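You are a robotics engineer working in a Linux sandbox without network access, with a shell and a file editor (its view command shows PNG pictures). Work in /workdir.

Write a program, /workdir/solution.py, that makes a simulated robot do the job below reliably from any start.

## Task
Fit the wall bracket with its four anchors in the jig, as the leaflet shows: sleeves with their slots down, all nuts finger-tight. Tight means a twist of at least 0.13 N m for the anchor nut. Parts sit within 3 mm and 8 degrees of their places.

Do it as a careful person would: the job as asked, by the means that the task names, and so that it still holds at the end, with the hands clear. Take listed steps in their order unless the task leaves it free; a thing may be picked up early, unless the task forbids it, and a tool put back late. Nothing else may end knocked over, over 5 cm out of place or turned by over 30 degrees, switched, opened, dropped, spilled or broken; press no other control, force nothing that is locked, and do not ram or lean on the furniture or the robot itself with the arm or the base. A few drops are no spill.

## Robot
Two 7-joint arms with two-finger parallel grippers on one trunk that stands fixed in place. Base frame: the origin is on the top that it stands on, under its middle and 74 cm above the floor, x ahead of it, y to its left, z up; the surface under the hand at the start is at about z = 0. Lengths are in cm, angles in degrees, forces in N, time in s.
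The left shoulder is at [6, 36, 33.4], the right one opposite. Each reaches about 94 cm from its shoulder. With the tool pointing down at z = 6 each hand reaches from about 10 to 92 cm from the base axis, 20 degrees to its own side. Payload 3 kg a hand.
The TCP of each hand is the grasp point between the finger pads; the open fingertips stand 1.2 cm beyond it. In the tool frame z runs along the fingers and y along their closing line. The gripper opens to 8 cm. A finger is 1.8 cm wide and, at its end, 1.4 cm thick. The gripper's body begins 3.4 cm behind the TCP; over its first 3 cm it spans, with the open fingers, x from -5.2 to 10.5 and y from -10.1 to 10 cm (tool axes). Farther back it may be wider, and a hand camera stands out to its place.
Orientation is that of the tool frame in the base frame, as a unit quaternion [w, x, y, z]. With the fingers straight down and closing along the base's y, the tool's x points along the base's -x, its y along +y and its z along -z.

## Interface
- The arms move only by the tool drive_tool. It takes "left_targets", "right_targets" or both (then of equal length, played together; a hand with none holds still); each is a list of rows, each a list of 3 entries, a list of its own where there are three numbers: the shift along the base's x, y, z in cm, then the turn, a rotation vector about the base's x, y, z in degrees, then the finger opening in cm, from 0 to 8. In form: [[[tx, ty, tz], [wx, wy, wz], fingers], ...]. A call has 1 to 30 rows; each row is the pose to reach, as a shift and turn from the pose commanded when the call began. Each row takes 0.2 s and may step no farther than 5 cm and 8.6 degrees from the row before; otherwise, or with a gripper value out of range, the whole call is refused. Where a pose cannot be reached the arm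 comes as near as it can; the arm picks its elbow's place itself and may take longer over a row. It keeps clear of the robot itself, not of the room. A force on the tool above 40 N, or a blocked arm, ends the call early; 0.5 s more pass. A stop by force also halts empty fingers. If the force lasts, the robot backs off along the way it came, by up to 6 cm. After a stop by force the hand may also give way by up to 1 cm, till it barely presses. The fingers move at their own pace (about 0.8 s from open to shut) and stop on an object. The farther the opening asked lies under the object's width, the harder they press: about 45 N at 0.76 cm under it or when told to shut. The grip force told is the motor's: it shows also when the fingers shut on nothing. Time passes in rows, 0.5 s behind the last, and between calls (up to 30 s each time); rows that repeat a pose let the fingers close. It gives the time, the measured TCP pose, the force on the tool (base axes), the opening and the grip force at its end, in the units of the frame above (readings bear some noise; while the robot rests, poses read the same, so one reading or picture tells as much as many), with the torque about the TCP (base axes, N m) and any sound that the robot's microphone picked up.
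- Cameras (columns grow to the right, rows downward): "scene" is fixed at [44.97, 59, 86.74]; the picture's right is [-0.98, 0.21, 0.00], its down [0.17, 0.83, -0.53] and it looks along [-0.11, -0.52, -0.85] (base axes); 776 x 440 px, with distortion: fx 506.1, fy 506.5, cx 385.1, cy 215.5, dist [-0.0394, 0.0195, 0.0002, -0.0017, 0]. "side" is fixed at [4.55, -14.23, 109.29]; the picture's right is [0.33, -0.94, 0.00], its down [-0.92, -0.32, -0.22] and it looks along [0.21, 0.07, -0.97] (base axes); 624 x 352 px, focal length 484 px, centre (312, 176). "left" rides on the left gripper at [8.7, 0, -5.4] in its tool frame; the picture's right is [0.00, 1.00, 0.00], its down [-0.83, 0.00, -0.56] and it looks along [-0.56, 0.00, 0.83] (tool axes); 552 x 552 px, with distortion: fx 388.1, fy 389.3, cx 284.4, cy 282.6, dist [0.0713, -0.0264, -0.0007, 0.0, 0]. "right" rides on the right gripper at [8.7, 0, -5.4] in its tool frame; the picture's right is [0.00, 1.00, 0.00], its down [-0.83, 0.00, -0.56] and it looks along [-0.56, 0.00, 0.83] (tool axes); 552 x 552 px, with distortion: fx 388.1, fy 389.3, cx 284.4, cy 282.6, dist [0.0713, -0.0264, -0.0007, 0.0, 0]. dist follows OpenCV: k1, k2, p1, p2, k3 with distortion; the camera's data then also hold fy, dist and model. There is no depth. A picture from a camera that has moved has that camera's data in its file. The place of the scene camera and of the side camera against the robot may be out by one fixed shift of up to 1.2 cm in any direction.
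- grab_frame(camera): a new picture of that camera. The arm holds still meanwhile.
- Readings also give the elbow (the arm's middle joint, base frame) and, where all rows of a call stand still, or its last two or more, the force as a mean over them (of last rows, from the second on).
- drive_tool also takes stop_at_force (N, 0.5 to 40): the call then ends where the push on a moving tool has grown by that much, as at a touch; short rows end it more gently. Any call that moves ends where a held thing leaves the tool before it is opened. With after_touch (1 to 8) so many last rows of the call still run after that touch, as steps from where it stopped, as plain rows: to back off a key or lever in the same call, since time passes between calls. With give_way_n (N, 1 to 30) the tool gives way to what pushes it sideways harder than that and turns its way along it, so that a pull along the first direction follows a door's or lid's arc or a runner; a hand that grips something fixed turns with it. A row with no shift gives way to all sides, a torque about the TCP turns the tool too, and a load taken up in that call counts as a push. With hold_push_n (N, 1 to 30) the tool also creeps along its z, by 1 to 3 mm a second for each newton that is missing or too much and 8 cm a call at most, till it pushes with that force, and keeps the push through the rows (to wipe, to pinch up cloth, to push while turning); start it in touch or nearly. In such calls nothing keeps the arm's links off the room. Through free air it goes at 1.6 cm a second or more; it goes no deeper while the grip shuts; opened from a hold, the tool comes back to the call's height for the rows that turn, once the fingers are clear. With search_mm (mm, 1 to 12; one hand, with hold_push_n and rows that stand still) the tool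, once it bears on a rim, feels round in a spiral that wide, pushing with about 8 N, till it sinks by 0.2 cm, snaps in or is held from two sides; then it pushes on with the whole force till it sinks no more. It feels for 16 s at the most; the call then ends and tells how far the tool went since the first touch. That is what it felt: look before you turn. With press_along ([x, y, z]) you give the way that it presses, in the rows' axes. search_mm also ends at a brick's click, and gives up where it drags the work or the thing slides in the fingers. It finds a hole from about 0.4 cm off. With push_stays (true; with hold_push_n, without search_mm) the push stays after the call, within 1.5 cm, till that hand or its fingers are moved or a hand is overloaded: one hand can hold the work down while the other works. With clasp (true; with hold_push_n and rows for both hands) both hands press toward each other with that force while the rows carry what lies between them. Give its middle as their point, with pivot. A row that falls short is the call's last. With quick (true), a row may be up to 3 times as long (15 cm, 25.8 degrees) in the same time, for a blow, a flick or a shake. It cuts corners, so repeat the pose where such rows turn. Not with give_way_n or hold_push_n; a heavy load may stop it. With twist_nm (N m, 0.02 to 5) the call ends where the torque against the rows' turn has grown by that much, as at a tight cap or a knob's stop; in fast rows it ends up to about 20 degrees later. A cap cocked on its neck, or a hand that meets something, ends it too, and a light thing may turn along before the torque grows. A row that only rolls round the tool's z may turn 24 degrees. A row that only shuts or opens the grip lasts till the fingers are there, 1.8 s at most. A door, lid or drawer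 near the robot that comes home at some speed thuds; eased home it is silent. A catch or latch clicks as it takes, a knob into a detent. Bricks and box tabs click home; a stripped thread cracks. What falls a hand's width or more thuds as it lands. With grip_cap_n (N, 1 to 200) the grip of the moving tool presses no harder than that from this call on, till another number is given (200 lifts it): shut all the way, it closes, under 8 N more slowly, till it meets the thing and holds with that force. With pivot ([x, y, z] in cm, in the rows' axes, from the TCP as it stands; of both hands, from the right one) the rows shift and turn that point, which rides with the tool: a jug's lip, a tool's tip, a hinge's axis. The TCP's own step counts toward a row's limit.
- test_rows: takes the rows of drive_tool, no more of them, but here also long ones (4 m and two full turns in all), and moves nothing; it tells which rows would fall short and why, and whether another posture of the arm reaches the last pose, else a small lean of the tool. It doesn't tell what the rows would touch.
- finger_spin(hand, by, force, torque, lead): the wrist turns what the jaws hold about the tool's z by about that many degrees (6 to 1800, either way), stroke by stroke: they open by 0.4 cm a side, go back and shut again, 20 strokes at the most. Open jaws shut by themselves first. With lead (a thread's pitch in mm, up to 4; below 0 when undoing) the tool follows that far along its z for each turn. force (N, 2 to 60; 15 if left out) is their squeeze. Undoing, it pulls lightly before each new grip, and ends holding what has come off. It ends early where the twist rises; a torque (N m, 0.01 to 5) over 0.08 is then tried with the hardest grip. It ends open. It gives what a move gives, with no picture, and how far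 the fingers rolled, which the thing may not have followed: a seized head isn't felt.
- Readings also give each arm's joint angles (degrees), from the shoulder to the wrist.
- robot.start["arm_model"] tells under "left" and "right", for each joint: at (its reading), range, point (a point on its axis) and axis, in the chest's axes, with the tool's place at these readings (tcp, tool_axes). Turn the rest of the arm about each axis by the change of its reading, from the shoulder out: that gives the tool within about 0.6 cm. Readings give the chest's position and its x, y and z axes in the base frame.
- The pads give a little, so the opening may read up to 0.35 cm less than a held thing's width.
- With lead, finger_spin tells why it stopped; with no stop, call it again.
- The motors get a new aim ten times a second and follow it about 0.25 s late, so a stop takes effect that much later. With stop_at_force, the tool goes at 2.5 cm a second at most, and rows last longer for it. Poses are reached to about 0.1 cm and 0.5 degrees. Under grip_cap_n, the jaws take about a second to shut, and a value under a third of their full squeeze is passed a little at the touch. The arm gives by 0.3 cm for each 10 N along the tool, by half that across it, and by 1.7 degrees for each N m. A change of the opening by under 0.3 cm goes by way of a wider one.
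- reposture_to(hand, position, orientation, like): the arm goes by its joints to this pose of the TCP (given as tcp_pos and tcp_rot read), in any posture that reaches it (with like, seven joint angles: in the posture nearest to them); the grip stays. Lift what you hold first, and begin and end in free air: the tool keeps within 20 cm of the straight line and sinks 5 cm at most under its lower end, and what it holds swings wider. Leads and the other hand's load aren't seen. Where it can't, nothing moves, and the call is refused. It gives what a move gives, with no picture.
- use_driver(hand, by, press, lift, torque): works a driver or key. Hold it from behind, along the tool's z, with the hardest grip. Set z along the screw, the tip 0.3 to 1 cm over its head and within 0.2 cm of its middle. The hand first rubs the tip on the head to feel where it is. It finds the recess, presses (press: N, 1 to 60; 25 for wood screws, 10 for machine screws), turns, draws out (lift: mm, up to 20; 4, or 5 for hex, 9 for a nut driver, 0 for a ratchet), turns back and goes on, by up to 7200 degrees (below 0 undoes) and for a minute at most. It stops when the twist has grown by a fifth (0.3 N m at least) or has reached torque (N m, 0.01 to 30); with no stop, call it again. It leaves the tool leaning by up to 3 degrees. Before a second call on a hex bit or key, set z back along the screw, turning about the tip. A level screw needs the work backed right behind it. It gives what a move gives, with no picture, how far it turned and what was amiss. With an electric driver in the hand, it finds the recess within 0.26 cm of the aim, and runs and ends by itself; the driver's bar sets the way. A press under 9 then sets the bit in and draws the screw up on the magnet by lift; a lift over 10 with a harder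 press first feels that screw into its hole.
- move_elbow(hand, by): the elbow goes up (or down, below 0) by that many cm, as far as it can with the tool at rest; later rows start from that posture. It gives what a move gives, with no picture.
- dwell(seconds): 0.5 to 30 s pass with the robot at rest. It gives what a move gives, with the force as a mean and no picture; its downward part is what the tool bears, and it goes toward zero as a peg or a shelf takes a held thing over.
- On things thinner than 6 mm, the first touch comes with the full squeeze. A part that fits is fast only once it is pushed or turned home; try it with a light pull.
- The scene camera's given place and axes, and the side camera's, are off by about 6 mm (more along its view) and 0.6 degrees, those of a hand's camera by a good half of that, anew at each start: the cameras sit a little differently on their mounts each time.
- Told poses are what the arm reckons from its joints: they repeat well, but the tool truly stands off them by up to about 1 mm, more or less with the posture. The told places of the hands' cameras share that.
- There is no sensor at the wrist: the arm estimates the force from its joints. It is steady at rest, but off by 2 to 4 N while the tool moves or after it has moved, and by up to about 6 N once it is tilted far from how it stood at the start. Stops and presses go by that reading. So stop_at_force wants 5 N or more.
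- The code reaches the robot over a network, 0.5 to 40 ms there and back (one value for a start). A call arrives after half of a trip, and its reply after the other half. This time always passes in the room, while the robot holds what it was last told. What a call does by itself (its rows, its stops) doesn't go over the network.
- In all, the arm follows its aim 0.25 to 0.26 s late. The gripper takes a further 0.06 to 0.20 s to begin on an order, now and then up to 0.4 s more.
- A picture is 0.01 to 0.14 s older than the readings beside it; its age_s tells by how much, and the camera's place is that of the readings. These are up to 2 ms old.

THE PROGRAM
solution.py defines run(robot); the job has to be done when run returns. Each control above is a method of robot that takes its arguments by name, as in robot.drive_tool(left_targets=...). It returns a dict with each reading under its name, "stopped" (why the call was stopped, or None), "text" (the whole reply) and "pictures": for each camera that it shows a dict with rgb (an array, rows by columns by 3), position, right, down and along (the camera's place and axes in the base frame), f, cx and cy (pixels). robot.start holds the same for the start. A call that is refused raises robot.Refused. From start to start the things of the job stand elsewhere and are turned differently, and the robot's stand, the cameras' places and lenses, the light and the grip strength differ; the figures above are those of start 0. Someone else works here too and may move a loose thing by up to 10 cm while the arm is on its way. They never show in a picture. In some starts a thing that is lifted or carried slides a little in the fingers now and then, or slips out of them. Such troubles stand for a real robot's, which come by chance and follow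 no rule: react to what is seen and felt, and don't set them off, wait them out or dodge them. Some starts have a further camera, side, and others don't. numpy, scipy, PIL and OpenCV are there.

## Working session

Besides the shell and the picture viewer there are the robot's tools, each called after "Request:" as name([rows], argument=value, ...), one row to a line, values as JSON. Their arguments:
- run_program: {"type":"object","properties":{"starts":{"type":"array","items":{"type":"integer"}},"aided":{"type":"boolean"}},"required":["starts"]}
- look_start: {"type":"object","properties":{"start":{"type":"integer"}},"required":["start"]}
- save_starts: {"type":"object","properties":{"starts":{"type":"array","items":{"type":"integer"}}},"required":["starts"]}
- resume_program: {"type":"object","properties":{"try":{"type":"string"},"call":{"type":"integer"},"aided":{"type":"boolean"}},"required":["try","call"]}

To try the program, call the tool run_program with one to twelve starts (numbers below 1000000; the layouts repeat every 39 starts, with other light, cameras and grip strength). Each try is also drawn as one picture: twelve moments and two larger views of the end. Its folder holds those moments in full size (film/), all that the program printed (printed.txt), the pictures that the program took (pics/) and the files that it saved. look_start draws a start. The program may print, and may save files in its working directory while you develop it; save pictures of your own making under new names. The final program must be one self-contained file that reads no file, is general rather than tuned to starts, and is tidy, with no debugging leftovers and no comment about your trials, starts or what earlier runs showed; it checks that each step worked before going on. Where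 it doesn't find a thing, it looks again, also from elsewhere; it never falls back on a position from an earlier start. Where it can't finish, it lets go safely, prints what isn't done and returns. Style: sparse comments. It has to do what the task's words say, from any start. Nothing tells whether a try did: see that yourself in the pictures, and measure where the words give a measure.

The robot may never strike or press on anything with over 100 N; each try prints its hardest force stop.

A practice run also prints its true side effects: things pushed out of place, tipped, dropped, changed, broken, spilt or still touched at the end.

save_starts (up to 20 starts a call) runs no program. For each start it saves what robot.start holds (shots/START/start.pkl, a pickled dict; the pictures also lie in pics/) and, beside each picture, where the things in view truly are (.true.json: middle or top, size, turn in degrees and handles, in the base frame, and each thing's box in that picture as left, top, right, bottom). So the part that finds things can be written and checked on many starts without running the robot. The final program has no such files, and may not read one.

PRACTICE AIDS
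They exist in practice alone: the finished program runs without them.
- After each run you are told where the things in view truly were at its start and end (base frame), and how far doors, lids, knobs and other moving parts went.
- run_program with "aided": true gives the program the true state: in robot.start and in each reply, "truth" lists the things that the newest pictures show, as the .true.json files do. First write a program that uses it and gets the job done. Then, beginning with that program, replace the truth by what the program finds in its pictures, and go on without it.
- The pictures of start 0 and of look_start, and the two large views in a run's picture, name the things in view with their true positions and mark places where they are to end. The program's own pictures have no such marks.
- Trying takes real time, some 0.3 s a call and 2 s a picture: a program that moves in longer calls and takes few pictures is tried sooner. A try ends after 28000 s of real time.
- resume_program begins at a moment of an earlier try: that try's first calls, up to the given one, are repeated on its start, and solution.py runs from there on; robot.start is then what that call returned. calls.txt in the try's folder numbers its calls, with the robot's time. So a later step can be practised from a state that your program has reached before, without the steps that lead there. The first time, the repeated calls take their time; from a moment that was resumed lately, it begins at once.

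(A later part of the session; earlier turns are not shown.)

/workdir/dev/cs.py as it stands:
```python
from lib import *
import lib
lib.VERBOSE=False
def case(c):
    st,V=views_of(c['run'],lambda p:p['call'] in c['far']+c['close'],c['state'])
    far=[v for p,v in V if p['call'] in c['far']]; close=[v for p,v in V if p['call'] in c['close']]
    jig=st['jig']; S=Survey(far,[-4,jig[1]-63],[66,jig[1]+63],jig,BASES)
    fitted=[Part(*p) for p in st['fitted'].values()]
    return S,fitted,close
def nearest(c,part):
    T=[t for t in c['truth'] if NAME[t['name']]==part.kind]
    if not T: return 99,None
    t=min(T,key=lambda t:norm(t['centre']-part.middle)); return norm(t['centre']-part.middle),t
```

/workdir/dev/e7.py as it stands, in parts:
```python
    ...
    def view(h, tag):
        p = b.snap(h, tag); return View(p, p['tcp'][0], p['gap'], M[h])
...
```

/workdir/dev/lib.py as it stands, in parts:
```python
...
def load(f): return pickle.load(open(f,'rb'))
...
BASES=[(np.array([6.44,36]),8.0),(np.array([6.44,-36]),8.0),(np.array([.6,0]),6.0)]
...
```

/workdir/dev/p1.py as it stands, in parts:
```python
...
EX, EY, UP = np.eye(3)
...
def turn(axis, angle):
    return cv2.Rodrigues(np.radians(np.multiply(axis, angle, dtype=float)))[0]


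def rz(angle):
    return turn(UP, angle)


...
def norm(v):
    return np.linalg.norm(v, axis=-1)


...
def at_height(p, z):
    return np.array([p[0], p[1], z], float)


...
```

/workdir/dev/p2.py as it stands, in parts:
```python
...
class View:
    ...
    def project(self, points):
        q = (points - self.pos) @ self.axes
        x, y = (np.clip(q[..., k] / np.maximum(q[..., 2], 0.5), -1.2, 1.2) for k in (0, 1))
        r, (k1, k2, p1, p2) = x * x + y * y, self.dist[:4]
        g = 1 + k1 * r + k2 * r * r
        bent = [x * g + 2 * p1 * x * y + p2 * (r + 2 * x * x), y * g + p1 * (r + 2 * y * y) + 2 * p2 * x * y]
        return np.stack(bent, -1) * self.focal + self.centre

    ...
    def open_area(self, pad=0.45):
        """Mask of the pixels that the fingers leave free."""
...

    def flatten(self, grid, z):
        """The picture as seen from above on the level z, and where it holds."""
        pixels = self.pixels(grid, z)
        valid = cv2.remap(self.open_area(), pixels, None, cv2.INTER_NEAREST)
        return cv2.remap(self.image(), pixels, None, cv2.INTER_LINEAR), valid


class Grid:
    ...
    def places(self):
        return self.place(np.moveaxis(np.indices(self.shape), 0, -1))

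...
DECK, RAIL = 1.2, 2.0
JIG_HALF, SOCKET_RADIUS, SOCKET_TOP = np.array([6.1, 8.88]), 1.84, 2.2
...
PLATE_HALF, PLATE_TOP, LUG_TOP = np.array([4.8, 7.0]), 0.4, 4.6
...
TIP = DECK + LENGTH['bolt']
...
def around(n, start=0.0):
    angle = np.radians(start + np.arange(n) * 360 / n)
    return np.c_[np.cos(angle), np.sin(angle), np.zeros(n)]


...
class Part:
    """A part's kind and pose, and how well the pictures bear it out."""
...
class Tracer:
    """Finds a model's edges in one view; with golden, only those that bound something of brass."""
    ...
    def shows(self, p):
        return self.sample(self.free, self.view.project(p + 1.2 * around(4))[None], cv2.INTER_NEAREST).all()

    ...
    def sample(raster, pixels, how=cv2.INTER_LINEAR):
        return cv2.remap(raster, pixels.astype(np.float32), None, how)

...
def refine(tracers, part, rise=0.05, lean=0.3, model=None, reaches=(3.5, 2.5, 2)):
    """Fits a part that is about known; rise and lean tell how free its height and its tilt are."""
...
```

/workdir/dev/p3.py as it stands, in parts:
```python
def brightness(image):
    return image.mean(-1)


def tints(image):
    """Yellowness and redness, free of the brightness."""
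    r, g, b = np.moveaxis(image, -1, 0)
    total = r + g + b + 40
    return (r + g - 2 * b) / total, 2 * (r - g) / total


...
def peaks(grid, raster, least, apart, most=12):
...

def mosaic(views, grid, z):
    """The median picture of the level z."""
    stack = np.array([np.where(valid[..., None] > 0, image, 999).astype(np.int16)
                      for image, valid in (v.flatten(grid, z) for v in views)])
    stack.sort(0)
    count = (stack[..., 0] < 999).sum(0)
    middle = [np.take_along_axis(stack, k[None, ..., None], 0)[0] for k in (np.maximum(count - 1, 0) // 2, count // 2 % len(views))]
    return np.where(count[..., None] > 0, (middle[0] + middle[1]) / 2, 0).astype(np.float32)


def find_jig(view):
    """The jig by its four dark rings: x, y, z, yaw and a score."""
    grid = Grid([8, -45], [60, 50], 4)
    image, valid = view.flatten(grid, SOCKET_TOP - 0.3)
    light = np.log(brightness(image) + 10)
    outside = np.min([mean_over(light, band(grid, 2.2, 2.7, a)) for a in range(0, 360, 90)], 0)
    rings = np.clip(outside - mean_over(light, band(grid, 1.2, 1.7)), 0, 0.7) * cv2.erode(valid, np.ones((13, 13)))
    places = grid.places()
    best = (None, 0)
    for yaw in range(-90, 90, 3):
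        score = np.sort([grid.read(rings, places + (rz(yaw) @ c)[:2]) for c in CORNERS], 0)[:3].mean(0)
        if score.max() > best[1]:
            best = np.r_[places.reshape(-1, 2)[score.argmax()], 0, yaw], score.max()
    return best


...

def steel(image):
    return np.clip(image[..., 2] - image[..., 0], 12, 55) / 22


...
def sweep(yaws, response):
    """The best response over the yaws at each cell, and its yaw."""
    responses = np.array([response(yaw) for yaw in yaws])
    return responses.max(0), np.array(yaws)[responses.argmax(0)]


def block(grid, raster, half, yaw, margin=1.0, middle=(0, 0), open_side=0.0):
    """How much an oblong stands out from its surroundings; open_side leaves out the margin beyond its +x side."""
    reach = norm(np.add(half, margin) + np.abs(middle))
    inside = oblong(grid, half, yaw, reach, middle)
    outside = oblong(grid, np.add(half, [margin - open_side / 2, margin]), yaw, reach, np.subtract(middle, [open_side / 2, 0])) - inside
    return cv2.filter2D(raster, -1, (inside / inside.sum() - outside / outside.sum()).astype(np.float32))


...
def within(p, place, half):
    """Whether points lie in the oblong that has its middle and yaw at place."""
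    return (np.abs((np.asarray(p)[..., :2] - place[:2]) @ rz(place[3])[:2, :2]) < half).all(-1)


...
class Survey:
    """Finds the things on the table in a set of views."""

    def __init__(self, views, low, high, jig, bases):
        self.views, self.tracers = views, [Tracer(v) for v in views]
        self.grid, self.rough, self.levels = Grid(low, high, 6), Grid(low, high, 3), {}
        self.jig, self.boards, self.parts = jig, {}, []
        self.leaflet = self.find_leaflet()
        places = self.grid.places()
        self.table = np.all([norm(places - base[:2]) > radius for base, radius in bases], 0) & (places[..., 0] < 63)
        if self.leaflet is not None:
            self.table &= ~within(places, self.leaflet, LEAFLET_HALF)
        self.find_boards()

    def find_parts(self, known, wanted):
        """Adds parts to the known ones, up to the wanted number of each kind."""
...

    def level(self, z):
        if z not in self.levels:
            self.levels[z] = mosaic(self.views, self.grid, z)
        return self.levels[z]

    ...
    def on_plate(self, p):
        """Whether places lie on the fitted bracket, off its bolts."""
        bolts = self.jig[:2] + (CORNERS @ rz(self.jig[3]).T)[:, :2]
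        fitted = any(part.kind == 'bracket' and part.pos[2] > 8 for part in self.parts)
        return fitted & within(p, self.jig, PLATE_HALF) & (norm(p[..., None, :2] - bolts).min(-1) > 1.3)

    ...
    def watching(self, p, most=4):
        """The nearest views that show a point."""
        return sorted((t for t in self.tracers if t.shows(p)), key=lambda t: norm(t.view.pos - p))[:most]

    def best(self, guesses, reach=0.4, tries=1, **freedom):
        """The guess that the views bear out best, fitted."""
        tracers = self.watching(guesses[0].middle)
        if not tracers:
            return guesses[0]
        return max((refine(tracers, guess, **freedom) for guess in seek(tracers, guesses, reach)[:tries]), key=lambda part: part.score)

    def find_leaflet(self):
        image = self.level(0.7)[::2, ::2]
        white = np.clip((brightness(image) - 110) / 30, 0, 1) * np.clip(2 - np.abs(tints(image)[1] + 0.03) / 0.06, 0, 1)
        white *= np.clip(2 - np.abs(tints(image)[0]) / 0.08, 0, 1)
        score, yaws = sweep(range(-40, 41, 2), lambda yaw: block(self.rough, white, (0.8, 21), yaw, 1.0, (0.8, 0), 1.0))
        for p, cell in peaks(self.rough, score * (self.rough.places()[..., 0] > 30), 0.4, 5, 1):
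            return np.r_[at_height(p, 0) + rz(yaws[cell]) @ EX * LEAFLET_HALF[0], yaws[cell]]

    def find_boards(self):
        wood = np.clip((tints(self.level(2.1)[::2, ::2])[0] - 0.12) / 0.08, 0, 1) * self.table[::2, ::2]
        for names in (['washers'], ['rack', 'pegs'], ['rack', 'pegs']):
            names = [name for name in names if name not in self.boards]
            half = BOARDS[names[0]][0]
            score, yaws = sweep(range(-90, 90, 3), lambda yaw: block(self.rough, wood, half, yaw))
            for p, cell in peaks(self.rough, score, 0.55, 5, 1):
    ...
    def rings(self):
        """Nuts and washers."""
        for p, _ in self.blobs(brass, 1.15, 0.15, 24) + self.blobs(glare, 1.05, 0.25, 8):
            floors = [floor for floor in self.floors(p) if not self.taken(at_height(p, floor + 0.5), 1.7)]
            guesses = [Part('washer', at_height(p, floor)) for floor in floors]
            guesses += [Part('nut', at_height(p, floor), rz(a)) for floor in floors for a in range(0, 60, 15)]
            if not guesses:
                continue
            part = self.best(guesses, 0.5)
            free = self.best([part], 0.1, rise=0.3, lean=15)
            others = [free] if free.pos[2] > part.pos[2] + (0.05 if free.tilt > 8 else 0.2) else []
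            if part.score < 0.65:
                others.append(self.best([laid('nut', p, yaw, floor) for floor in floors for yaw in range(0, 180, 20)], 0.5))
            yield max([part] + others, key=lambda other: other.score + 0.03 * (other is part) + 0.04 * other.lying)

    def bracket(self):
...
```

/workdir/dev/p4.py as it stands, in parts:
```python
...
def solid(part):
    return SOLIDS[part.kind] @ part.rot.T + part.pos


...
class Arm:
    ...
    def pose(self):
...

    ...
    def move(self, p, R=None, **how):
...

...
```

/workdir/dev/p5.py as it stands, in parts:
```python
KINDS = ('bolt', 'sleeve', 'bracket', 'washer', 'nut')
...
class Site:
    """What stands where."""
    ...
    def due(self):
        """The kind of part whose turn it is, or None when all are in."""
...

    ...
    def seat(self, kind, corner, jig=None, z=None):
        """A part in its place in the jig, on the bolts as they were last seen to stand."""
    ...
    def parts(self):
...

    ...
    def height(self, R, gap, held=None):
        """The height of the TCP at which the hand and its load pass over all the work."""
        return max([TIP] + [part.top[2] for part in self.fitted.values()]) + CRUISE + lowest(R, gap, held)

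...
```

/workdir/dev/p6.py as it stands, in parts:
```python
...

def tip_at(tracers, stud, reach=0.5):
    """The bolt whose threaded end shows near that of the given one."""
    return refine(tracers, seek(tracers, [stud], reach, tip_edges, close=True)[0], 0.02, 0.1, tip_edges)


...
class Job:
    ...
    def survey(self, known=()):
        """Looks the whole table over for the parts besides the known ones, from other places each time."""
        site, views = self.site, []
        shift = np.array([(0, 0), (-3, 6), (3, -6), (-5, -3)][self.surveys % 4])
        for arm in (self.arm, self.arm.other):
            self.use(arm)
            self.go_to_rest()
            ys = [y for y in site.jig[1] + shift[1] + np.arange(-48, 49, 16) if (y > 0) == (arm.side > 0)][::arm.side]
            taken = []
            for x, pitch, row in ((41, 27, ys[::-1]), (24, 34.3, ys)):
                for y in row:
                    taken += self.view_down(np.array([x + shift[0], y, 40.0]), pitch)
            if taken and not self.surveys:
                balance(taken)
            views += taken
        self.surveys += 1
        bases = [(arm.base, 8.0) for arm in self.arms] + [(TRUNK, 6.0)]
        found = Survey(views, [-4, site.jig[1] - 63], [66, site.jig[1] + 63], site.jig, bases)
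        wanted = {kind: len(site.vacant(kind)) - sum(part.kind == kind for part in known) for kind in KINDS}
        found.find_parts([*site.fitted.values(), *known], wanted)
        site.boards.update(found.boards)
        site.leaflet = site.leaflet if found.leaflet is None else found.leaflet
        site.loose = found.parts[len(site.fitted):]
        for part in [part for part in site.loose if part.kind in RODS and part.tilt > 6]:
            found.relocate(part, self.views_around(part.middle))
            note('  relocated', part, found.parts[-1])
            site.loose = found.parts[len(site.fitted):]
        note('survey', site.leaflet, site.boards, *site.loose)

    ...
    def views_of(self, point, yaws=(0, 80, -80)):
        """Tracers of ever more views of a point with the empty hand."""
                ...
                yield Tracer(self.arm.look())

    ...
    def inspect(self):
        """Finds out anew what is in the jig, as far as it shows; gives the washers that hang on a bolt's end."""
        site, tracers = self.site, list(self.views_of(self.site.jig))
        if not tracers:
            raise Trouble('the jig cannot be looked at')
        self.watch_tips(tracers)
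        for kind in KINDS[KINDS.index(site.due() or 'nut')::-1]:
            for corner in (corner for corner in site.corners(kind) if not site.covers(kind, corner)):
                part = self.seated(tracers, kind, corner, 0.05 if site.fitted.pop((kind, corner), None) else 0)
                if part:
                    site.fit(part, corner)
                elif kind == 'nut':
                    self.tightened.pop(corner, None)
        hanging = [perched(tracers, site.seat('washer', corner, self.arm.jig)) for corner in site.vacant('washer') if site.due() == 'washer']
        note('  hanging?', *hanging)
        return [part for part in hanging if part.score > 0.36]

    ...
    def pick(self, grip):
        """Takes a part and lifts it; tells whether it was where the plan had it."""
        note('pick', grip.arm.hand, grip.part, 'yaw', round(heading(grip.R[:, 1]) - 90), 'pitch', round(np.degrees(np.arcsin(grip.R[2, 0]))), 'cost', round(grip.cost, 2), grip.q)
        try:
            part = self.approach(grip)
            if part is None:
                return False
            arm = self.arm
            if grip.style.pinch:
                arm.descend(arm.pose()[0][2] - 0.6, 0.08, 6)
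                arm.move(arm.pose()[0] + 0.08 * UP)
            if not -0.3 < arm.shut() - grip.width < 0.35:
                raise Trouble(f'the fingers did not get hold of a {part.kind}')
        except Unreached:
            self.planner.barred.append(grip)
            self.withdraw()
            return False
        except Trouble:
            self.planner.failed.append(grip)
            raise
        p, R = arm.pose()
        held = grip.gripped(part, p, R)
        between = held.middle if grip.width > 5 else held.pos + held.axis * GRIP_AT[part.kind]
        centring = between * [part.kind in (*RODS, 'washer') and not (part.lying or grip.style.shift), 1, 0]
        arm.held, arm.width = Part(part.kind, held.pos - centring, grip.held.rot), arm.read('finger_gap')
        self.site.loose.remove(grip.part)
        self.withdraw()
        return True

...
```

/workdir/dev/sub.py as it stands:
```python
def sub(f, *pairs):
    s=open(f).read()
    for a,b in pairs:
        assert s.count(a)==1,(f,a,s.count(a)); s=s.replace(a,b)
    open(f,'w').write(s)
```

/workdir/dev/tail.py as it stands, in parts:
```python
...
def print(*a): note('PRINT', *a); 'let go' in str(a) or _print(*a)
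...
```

View /workdir/dev/v.png

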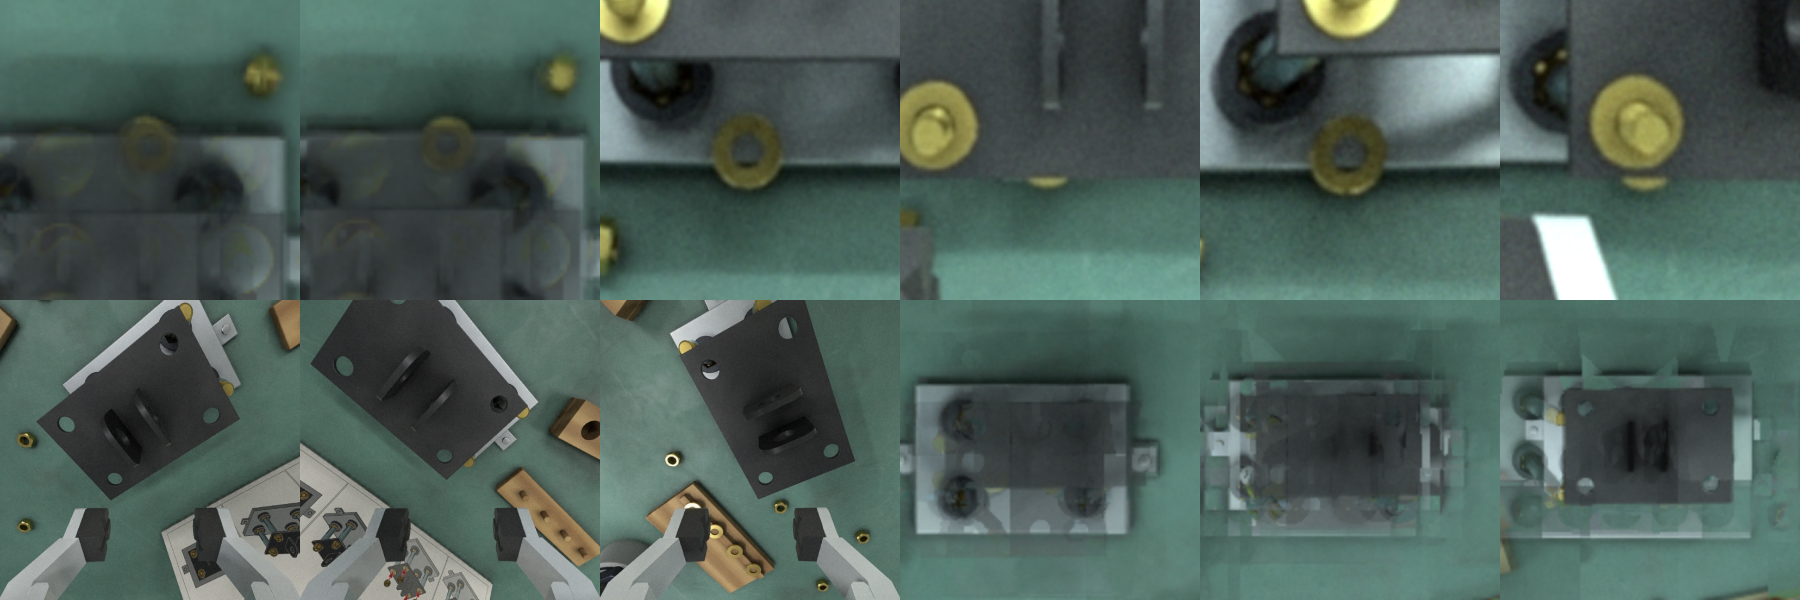

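```bash
cd /workdir/dev; grep -n "flatten\|mosaic(\|self.views\|self.tracers" p2.py p3.py p6.py | cut -c1-170; cat > ed7.py <<'E'
from sub import sub
sub('p2.py',
('''    def flatten(self, grid, z):
        """The picture as seen from above on the level z, and where it holds."""
        pixels = self.pixels(grid, z)
        valid = cv2.remap(self.open_area(), pixels, None, cv2.INTER_NEAREST)
''','''    def flatten(self, grid, z, free):
        """The picture as seen from above on the level z, and where it holds."""
        pixels = self.pixels(grid, z)
        valid = cv2.remap(free, pixels, None, cv2.INTER_NEAREST)
'''))
sub('p3.py',
("def mosaic(views, grid, z):","def mosaic(tracers, grid, z):"),
("(v.flatten(grid, z) for v in views)","(t.view.flatten(grid, z, t.free) for t in tracers)"),
("count // 2 % len(views)","count // 2 % len(tracers)"),
("view.flatten(grid, SOCKET_TOP - 0.3)","view.flatten(grid, SOCKET_TOP - 0.3, view.open_area())"),
("""def steel(image):""","""def black(image):
    return np.clip((85 - brightness(image)) / 30, 0, 1) * np.clip((tints(image)[1] + 0.14) / 0.08, 0, 1) * (brightness(image) > 0)


def steel(image):"""),
("""    def __init__(self, views, low, high, jig, bases):
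        self.views, self.tracers = views, [Tracer(v) for v in views]
""","""    def __init__(self, views, low, high, jig, bases, plate=None):
        self.tracers, self.plate = [Tracer(v) for v in views], plate
        self.past_plate = [Tracer(v, solid(plate)) for v in views] if plate else None
"""),
("""    def level(self, z):
        if z not in self.levels:
            self.levels[z] = mosaic(self.views, self.grid, z)
""","""    def sights(self, z):
        \"\"\"The tracers for things at this height, which a fitted bracket may hide.\"\"\"
        return self.past_plate if self.plate and z < self.plate.pos[2] else self.tracers

    def level(self, z):
        if z not in self.levels:
            self.levels[z] = mosaic(self.sights(z), self.grid, z)
"""),
("""        fitted = any(part.kind == 'bracket' and part.pos[2] > 8 for part in self.parts)
        return fitted & within(""","""        return bool(self.plate) & within("""),
("sorted((t for t in self.tracers if t.shows(p))","sorted((t for t in self.sights(p[2]) if t.shows(p))"),
("""        tracers = self.watching(guesses[0].middle)
        if not tracers:
            return guesses[0]
""","""        tracers = self.watching(guesses[0].middle)
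        if not tracers:
            return guesses[0]
"""),
("""            guesses = [Part('washer', at_height(p, floor)) for floor in floors]
""","""            floors = [floor for floor in floors if self.watching(at_height(p, floor + 0.5))][::-1]
            guesses = [Part('washer', at_height(p, floor)) for floor in floors]
"""),
("""        image = self.level(0.7)[::2, ::2]
        dark = np.clip((85 - brightness(image)) / 30, 0, 1) * np.clip((tints(image)[1] + 0.14) / 0.08, 0, 1)
        dark *= (brightness(image) > 0) * self.table[::2, ::2]
        score, yaws = sweep(range(0, 180, 5), lambda yaw: block(self.rough, dark, PLATE_HALF, yaw))
        for p, cell in peaks(self.rough, score, 0.3, 5, 1):
            guesses = [Part('bracket', at_height(p, floor), rz(yaws[cell] + a)) for floor in (0, DECK) for a in range(-4, 5, 2)]
            part = self.best(guesses, 0.7)
            tracers, fits = self.watching(part.middle), [part]
            for way, angle in itertools.product(around(8), (8, 22, 38)) if tracers and part.score < 0.52 else ():
                guess = Part('bracket', at_height(part.pos, angle / 9), part.rot @ turn(way, angle))
                fits.append(refine(tracers, refine(tracers, guess, 1, 10, reaches=(24, 20, 16, 12, 9, 6)), 0.5, 5))
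            yield max(fits, key=lambda other: other.score + 0.08 * (other is part))
""","""        \"\"\"The bracket on the table or on the bolts' ends, flat or propped up.\"\"\"
        over_jig = norm(self.rough.places() - self.jig[:2]) < 9
        for floors, area, rising in (((0, DECK), 1, 1), ((TIP,), over_jig, -1)):
            mask = (black(self.level(floors[0] + 0.7)) * self.table)[::2, ::2]
            score, yaws = sweep(range(0, 180, 5), lambda yaw: block(self.rough, mask, PLATE_HALF, yaw))
            for p, cell in peaks(self.rough, score * area, 0.3, 5, 1):
                guesses = [Part('bracket', at_height(p, floor), rz(yaws[cell] + a)) for floor in floors for a in range(-4, 5, 2)]
                part = self.best(guesses, 0.7)
                tracers, fits = self.watching(part.middle), [part]
                for way, angle in itertools.product(around(8), (8, 22, 38)) if tracers and part.score < 0.52 else ():
                    guess = Part('bracket', at_height(part.pos, floors[0] + rising * angle / 9), part.rot @ turn(way, angle))
                    fits.append(refine(tracers, refine(tracers, guess, 1, 10, reaches=(24, 20, 16, 12, 9, 6)), 0.5, 5))
                yield max(fits, key=lambda other: other.score + 0.08 * (other is part))
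"""))
sub('p5.py',("max([TIP] + [part.top[2] for part in self.fitted.values()])","max([TIP] + [solid(part)[:, 2].max() for part in self.parts() if part.top[2] > 5])"))
sub('p6.py',
("site.jig, bases)","site.jig, bases, site.fitted.get(('bracket', 0)))"),
("""def tip_at(""","""def is_covered(tracers, bolts):
    \"\"\"Whether the black bracket shows in place of any of the bolts' ends.\"\"\"
    ends = np.array([bolt.top + 0.3 * around(6) for bolt in bolts])
    return np.mean([black(tracer.sample(tracer.smooth, tracer.view.project(ends))) for tracer in tracers], (0, 2)).max() > 0.5


def tip_at("""),
("""        for kind in KINDS[KINDS.index(site.due() or 'nut')::-1]:
""","""        covered = site.due() == 'bracket' and is_covered(tracers, [site.seat('bolt', corner) for corner in range(4)])
        for kind in ['bracket'] if covered else KINDS[KINDS.index(site.due() or 'nut')::-1]:
"""),
("arm.move(arm.pose()[0] + 0.08 * UP)","arm.move(arm.pose()[0] + 0.02 * UP)"))
sub('cs.py',("""S=Survey(far,[-4,jig[1]-63],[66,jig[1]+63],jig,BASES)
    fitted=[Part(*p) for p in st['fitted'].values()]""","""fitted=[Part(*p) for p in st['fitted'].values()]
    S=Survey(far,[-4,jig[1]-63],[66,jig[1]+63],jig,BASES,next((p for p in fitted if p.kind=='bracket'),None))"""))
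E
python3 ed7.py; cat > d3.py <<'E'
from cs import *
C=load('all25.pkl')
for i in (19,20,21,28):
    S,fitted,_=case(C[i]); S.find_parts(fitted,dict(bolt=0,sleeve=0,bracket=0,washer=4-sum(p.kind=='washer' for p in fitted),nut=3)); print(i,S.parts[len(fitted):])
c=C[46]; c['far']=c['far'][:14]; S,_,_=case(c); t=time.time(); print(list(S.bracket()),time.time()-t)
st,V=views_of('025_start523',lambda p:740<p['call']<754 ,-1); site=Site(); site.jig=st['jig']; T=[Tracer(v) for p,v in V]; print(is_covered(T,[site.seat('bolt',k) for k in range(4)]))
st,V=views_of('025_start523',lambda p:'inspect' in p['by'] and p['call']<730 ,-1); T=[Tracer(v) for p,v in V]; print([is_covered(T[k:k+3],[site.seat('bolt',k) for k in range(4)]) for k in range(0,len(T),3)])
E
python3 d3.py
```

```text
p2.py:63:    def flatten(self, grid, z):
p3.py:42:def mosaic(views, grid, z):
p3.py:45:                      for image, valid in (v.flatten(grid, z) for v in views)])
p3.py:55:    image, valid = view.flatten(grid, SOCKET_TOP - 0.3)
p3.py:161:        self.views, self.tracers = views, [Tracer(v) for v in views]
p3.py:187:            self.levels[z] = mosaic(self.views, self.grid, z)
p3.py:226:        return sorted((t for t in self.tracers if t.shows(p)), key=lambda t: norm(t.view.pos - p))[:most]
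p3.py:325:        stack = self.stack(kind, self.tracers, self.rough, (0.8, 2.2, 3.8, 5.2))
p3.py:333:        self.tracers += tracers
p6.py:238:            found.relocate(part, self.views_around(part.middle))
p6.py:282:                    tracers.extend(itertools.islice(self.views_of(point, (0, 80, -80, 140, -140, 40, -40)), 3 - len(tracers)))
p6.py:288:        for tracer in itertools.chain([Tracer(self.arm.look())], self.views_of(self.site.jig)):
p6.py:299:        site, tracers = self.site, list(self.views_of(self.site.jig))
19 [<nut [  4.45 -14.26   0.4 ] y49 t0 s0.77>, <nut [15.92  4.24  0.47] y2 t0 s0.70>, <washer [39.09 16.91  0.06] y0 t0 s0.70>, <washer [ 34.61 -15.01   0.1 ] y0 t0 s0.70>, <washer [32.92  0.75  1.32] y0 t0 s0.57>, <nut [36.24 -4.93  0.95] y76 t90 s0.49>]
20 [<nut [15.93  4.29  0.37] y13 t0 s0.78>, <nut [  4.45 -14.2    0.4 ] y-4 t0 s0.77>, <washer [32.93  0.82  1.3 ] y0 t0 s0.52>, <nut [36.24 -4.86  0.85] y77 t90 s0.50>]
21 [<nut [  4.45 -14.24   0.37] y52 t0 s0.77>, <nut [15.91  4.27  0.36] y13 t0 s0.76>, <washer [32.9   0.81  1.34] y-0 t0 s0.56>, <nut [36.25 -4.88  0.89] y77 t90 s0.49>]
28 [<nut [15.93  4.26  0.38] y13 t0 s0.78>, <nut [  4.47 -14.21   0.43] y9 t0 s0.78>, <washer [32.9   0.72  1.27] y0 t0 s0.51>]
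[<bracket [32.66 16.2  10.11] y173 t28 s0.26>, <bracket [33.23 15.91 12.85] y0 t0 s0.57>] 3.1233632564544678
True
[np.False_, np.False_, np.False_, np.False_, np.False_, np.False_]
```

```bash
cd /workdir/dev; ls; cat mk.sh final.sh mm.sh; wc -l p?.py
```

```text
a.txt
addsites.py
all24.pkl
all25.pkl
b.txt
bak
bak23
bak25
base0.py
bf.py
bf2.py
bf3.py
bf4.py
cal009.pkl
cases.pkl
cs.py
d1.py
d2.py
d3.py
e1.py
e2.py
e3.py
e4.py
e5.py
e6.py
e7.py
e8.py
ed1.py
ed2.py
ed3.py
ed4.py
ed5.py
ed6.py
ed7.py
final.sh
g.pkl
g1.py
g2.pkl
g2.py
g3.py
k1.py
ko.pkl
ko.py
ko2.py
lay.py
lb.sh
lg.sh
lib.py
m1.py
m1.txt
m1_old.txt
m2.txt
mc.py
mc2.py
mcf1.pkl
mcf2.pkl
mcv.py
mk.sh
mkcases.py
mkr.sh
mksites.py
mm.sh
mock.py
mont.py
p1.py
p2.py
p3.py
p4.py
p5.py
p6.py
p7.py
rf.py
run_a.py
run_d.py
run_p.py
run_r.py
run_s.py
run_x.py
sheet.py
sites.pkl
slips.py
st.py
sub.py
sum.sh
t.py
t2.py
t_all.py
t_br.py
t_br2.py
t_c.py
t_col.py
t_false.py
t_gold.py
t_hb.py
t_if.py
t_if2.py
t_inf.py
t_one.py
t_roll.py
t_sb.py
t_sl.py
t_slot.py
t_stray.py
t_sv.py
t_undo.py
t_x.py
tail.py
tips.pkl
truth.py
ts.py
v.png
v0.py
v4.py
w4.py
why.py
#!/bin/sh
cd /workdir/dev; cat p1.py p2.py p3.py p4.py p5.py p6.py tail.py ${1:-run_a.py} > ../solution.py; python3 -c "import ast;ast.parse(open('/workdir/solution.py').read())"; python3 -m pyflakes ../solution.py 2>/dev/null | head
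#!/bin/sh
cd /workdir/dev
cat p1.py p2.py p3.py p4.py p5.py p6.py p7.py | grep -v '^ *note(\|^ *checkpoint(' | sed 's/for k in range(8):$/for _ in range(8):/' > ../solution.py
python3 -c "import ast;ast.parse(open('/workdir/solution.py').read())"; python3 -m pyflakes ../solution.py 2>/dev/null | head
grep -n "note\|checkpoint\|remarks" ../solution.py; wc ../solution.py
#!/bin/bash
L=("$@"); n=${#L[@]}; h=$(( (n+1)/2 ))
(timeout 280 python3 -u mock.py ${L[@]:0:$h} > m1.txt 2>&1 &  timeout 280 python3 -u mock.py ${L[@]:$h} > m2.txt 2>&1; wait); cat m1.txt m2.txt | sed 's/cost \([0-9.]*\).*/c\1/; s/ s0\...>/>/' | grep -v "pitch 0 c[01]\|pitch -\?[12]0 c[01]" | cut -c1-150 | awk '/=====/{n=0} !/MOCK/ || n++<2' | grep "${G:-.}"
   100 p1.py
   459 p2.py
   383 p3.py
   306 p4.py
   444 p5.py
   681 p6.py
    11 p7.py
  2384 total
```

```bash
cd /workdir/dev; ./mk.sh; R=1 G="ok\|FAIL\|Error\|MOCK\|Trying" ./mm.sh 0 5 11 17 23 30 | uniq -c
```

```text
      1 0 ok sim 731 calls 473 swings 41 cpu 6
      1 5 ok sim 799 calls 521 swings 64 cpu 12
      1 11 ok sim 812 calls 529 swings 62 cpu 10
      1 17 ok sim 726 calls 475 swings 43 cpu 6
      1 23 ok sim 746 calls 482 swings 51 cpu 5
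      1 30 ok sim 782 calls 519 swings 55 cpu 21
```

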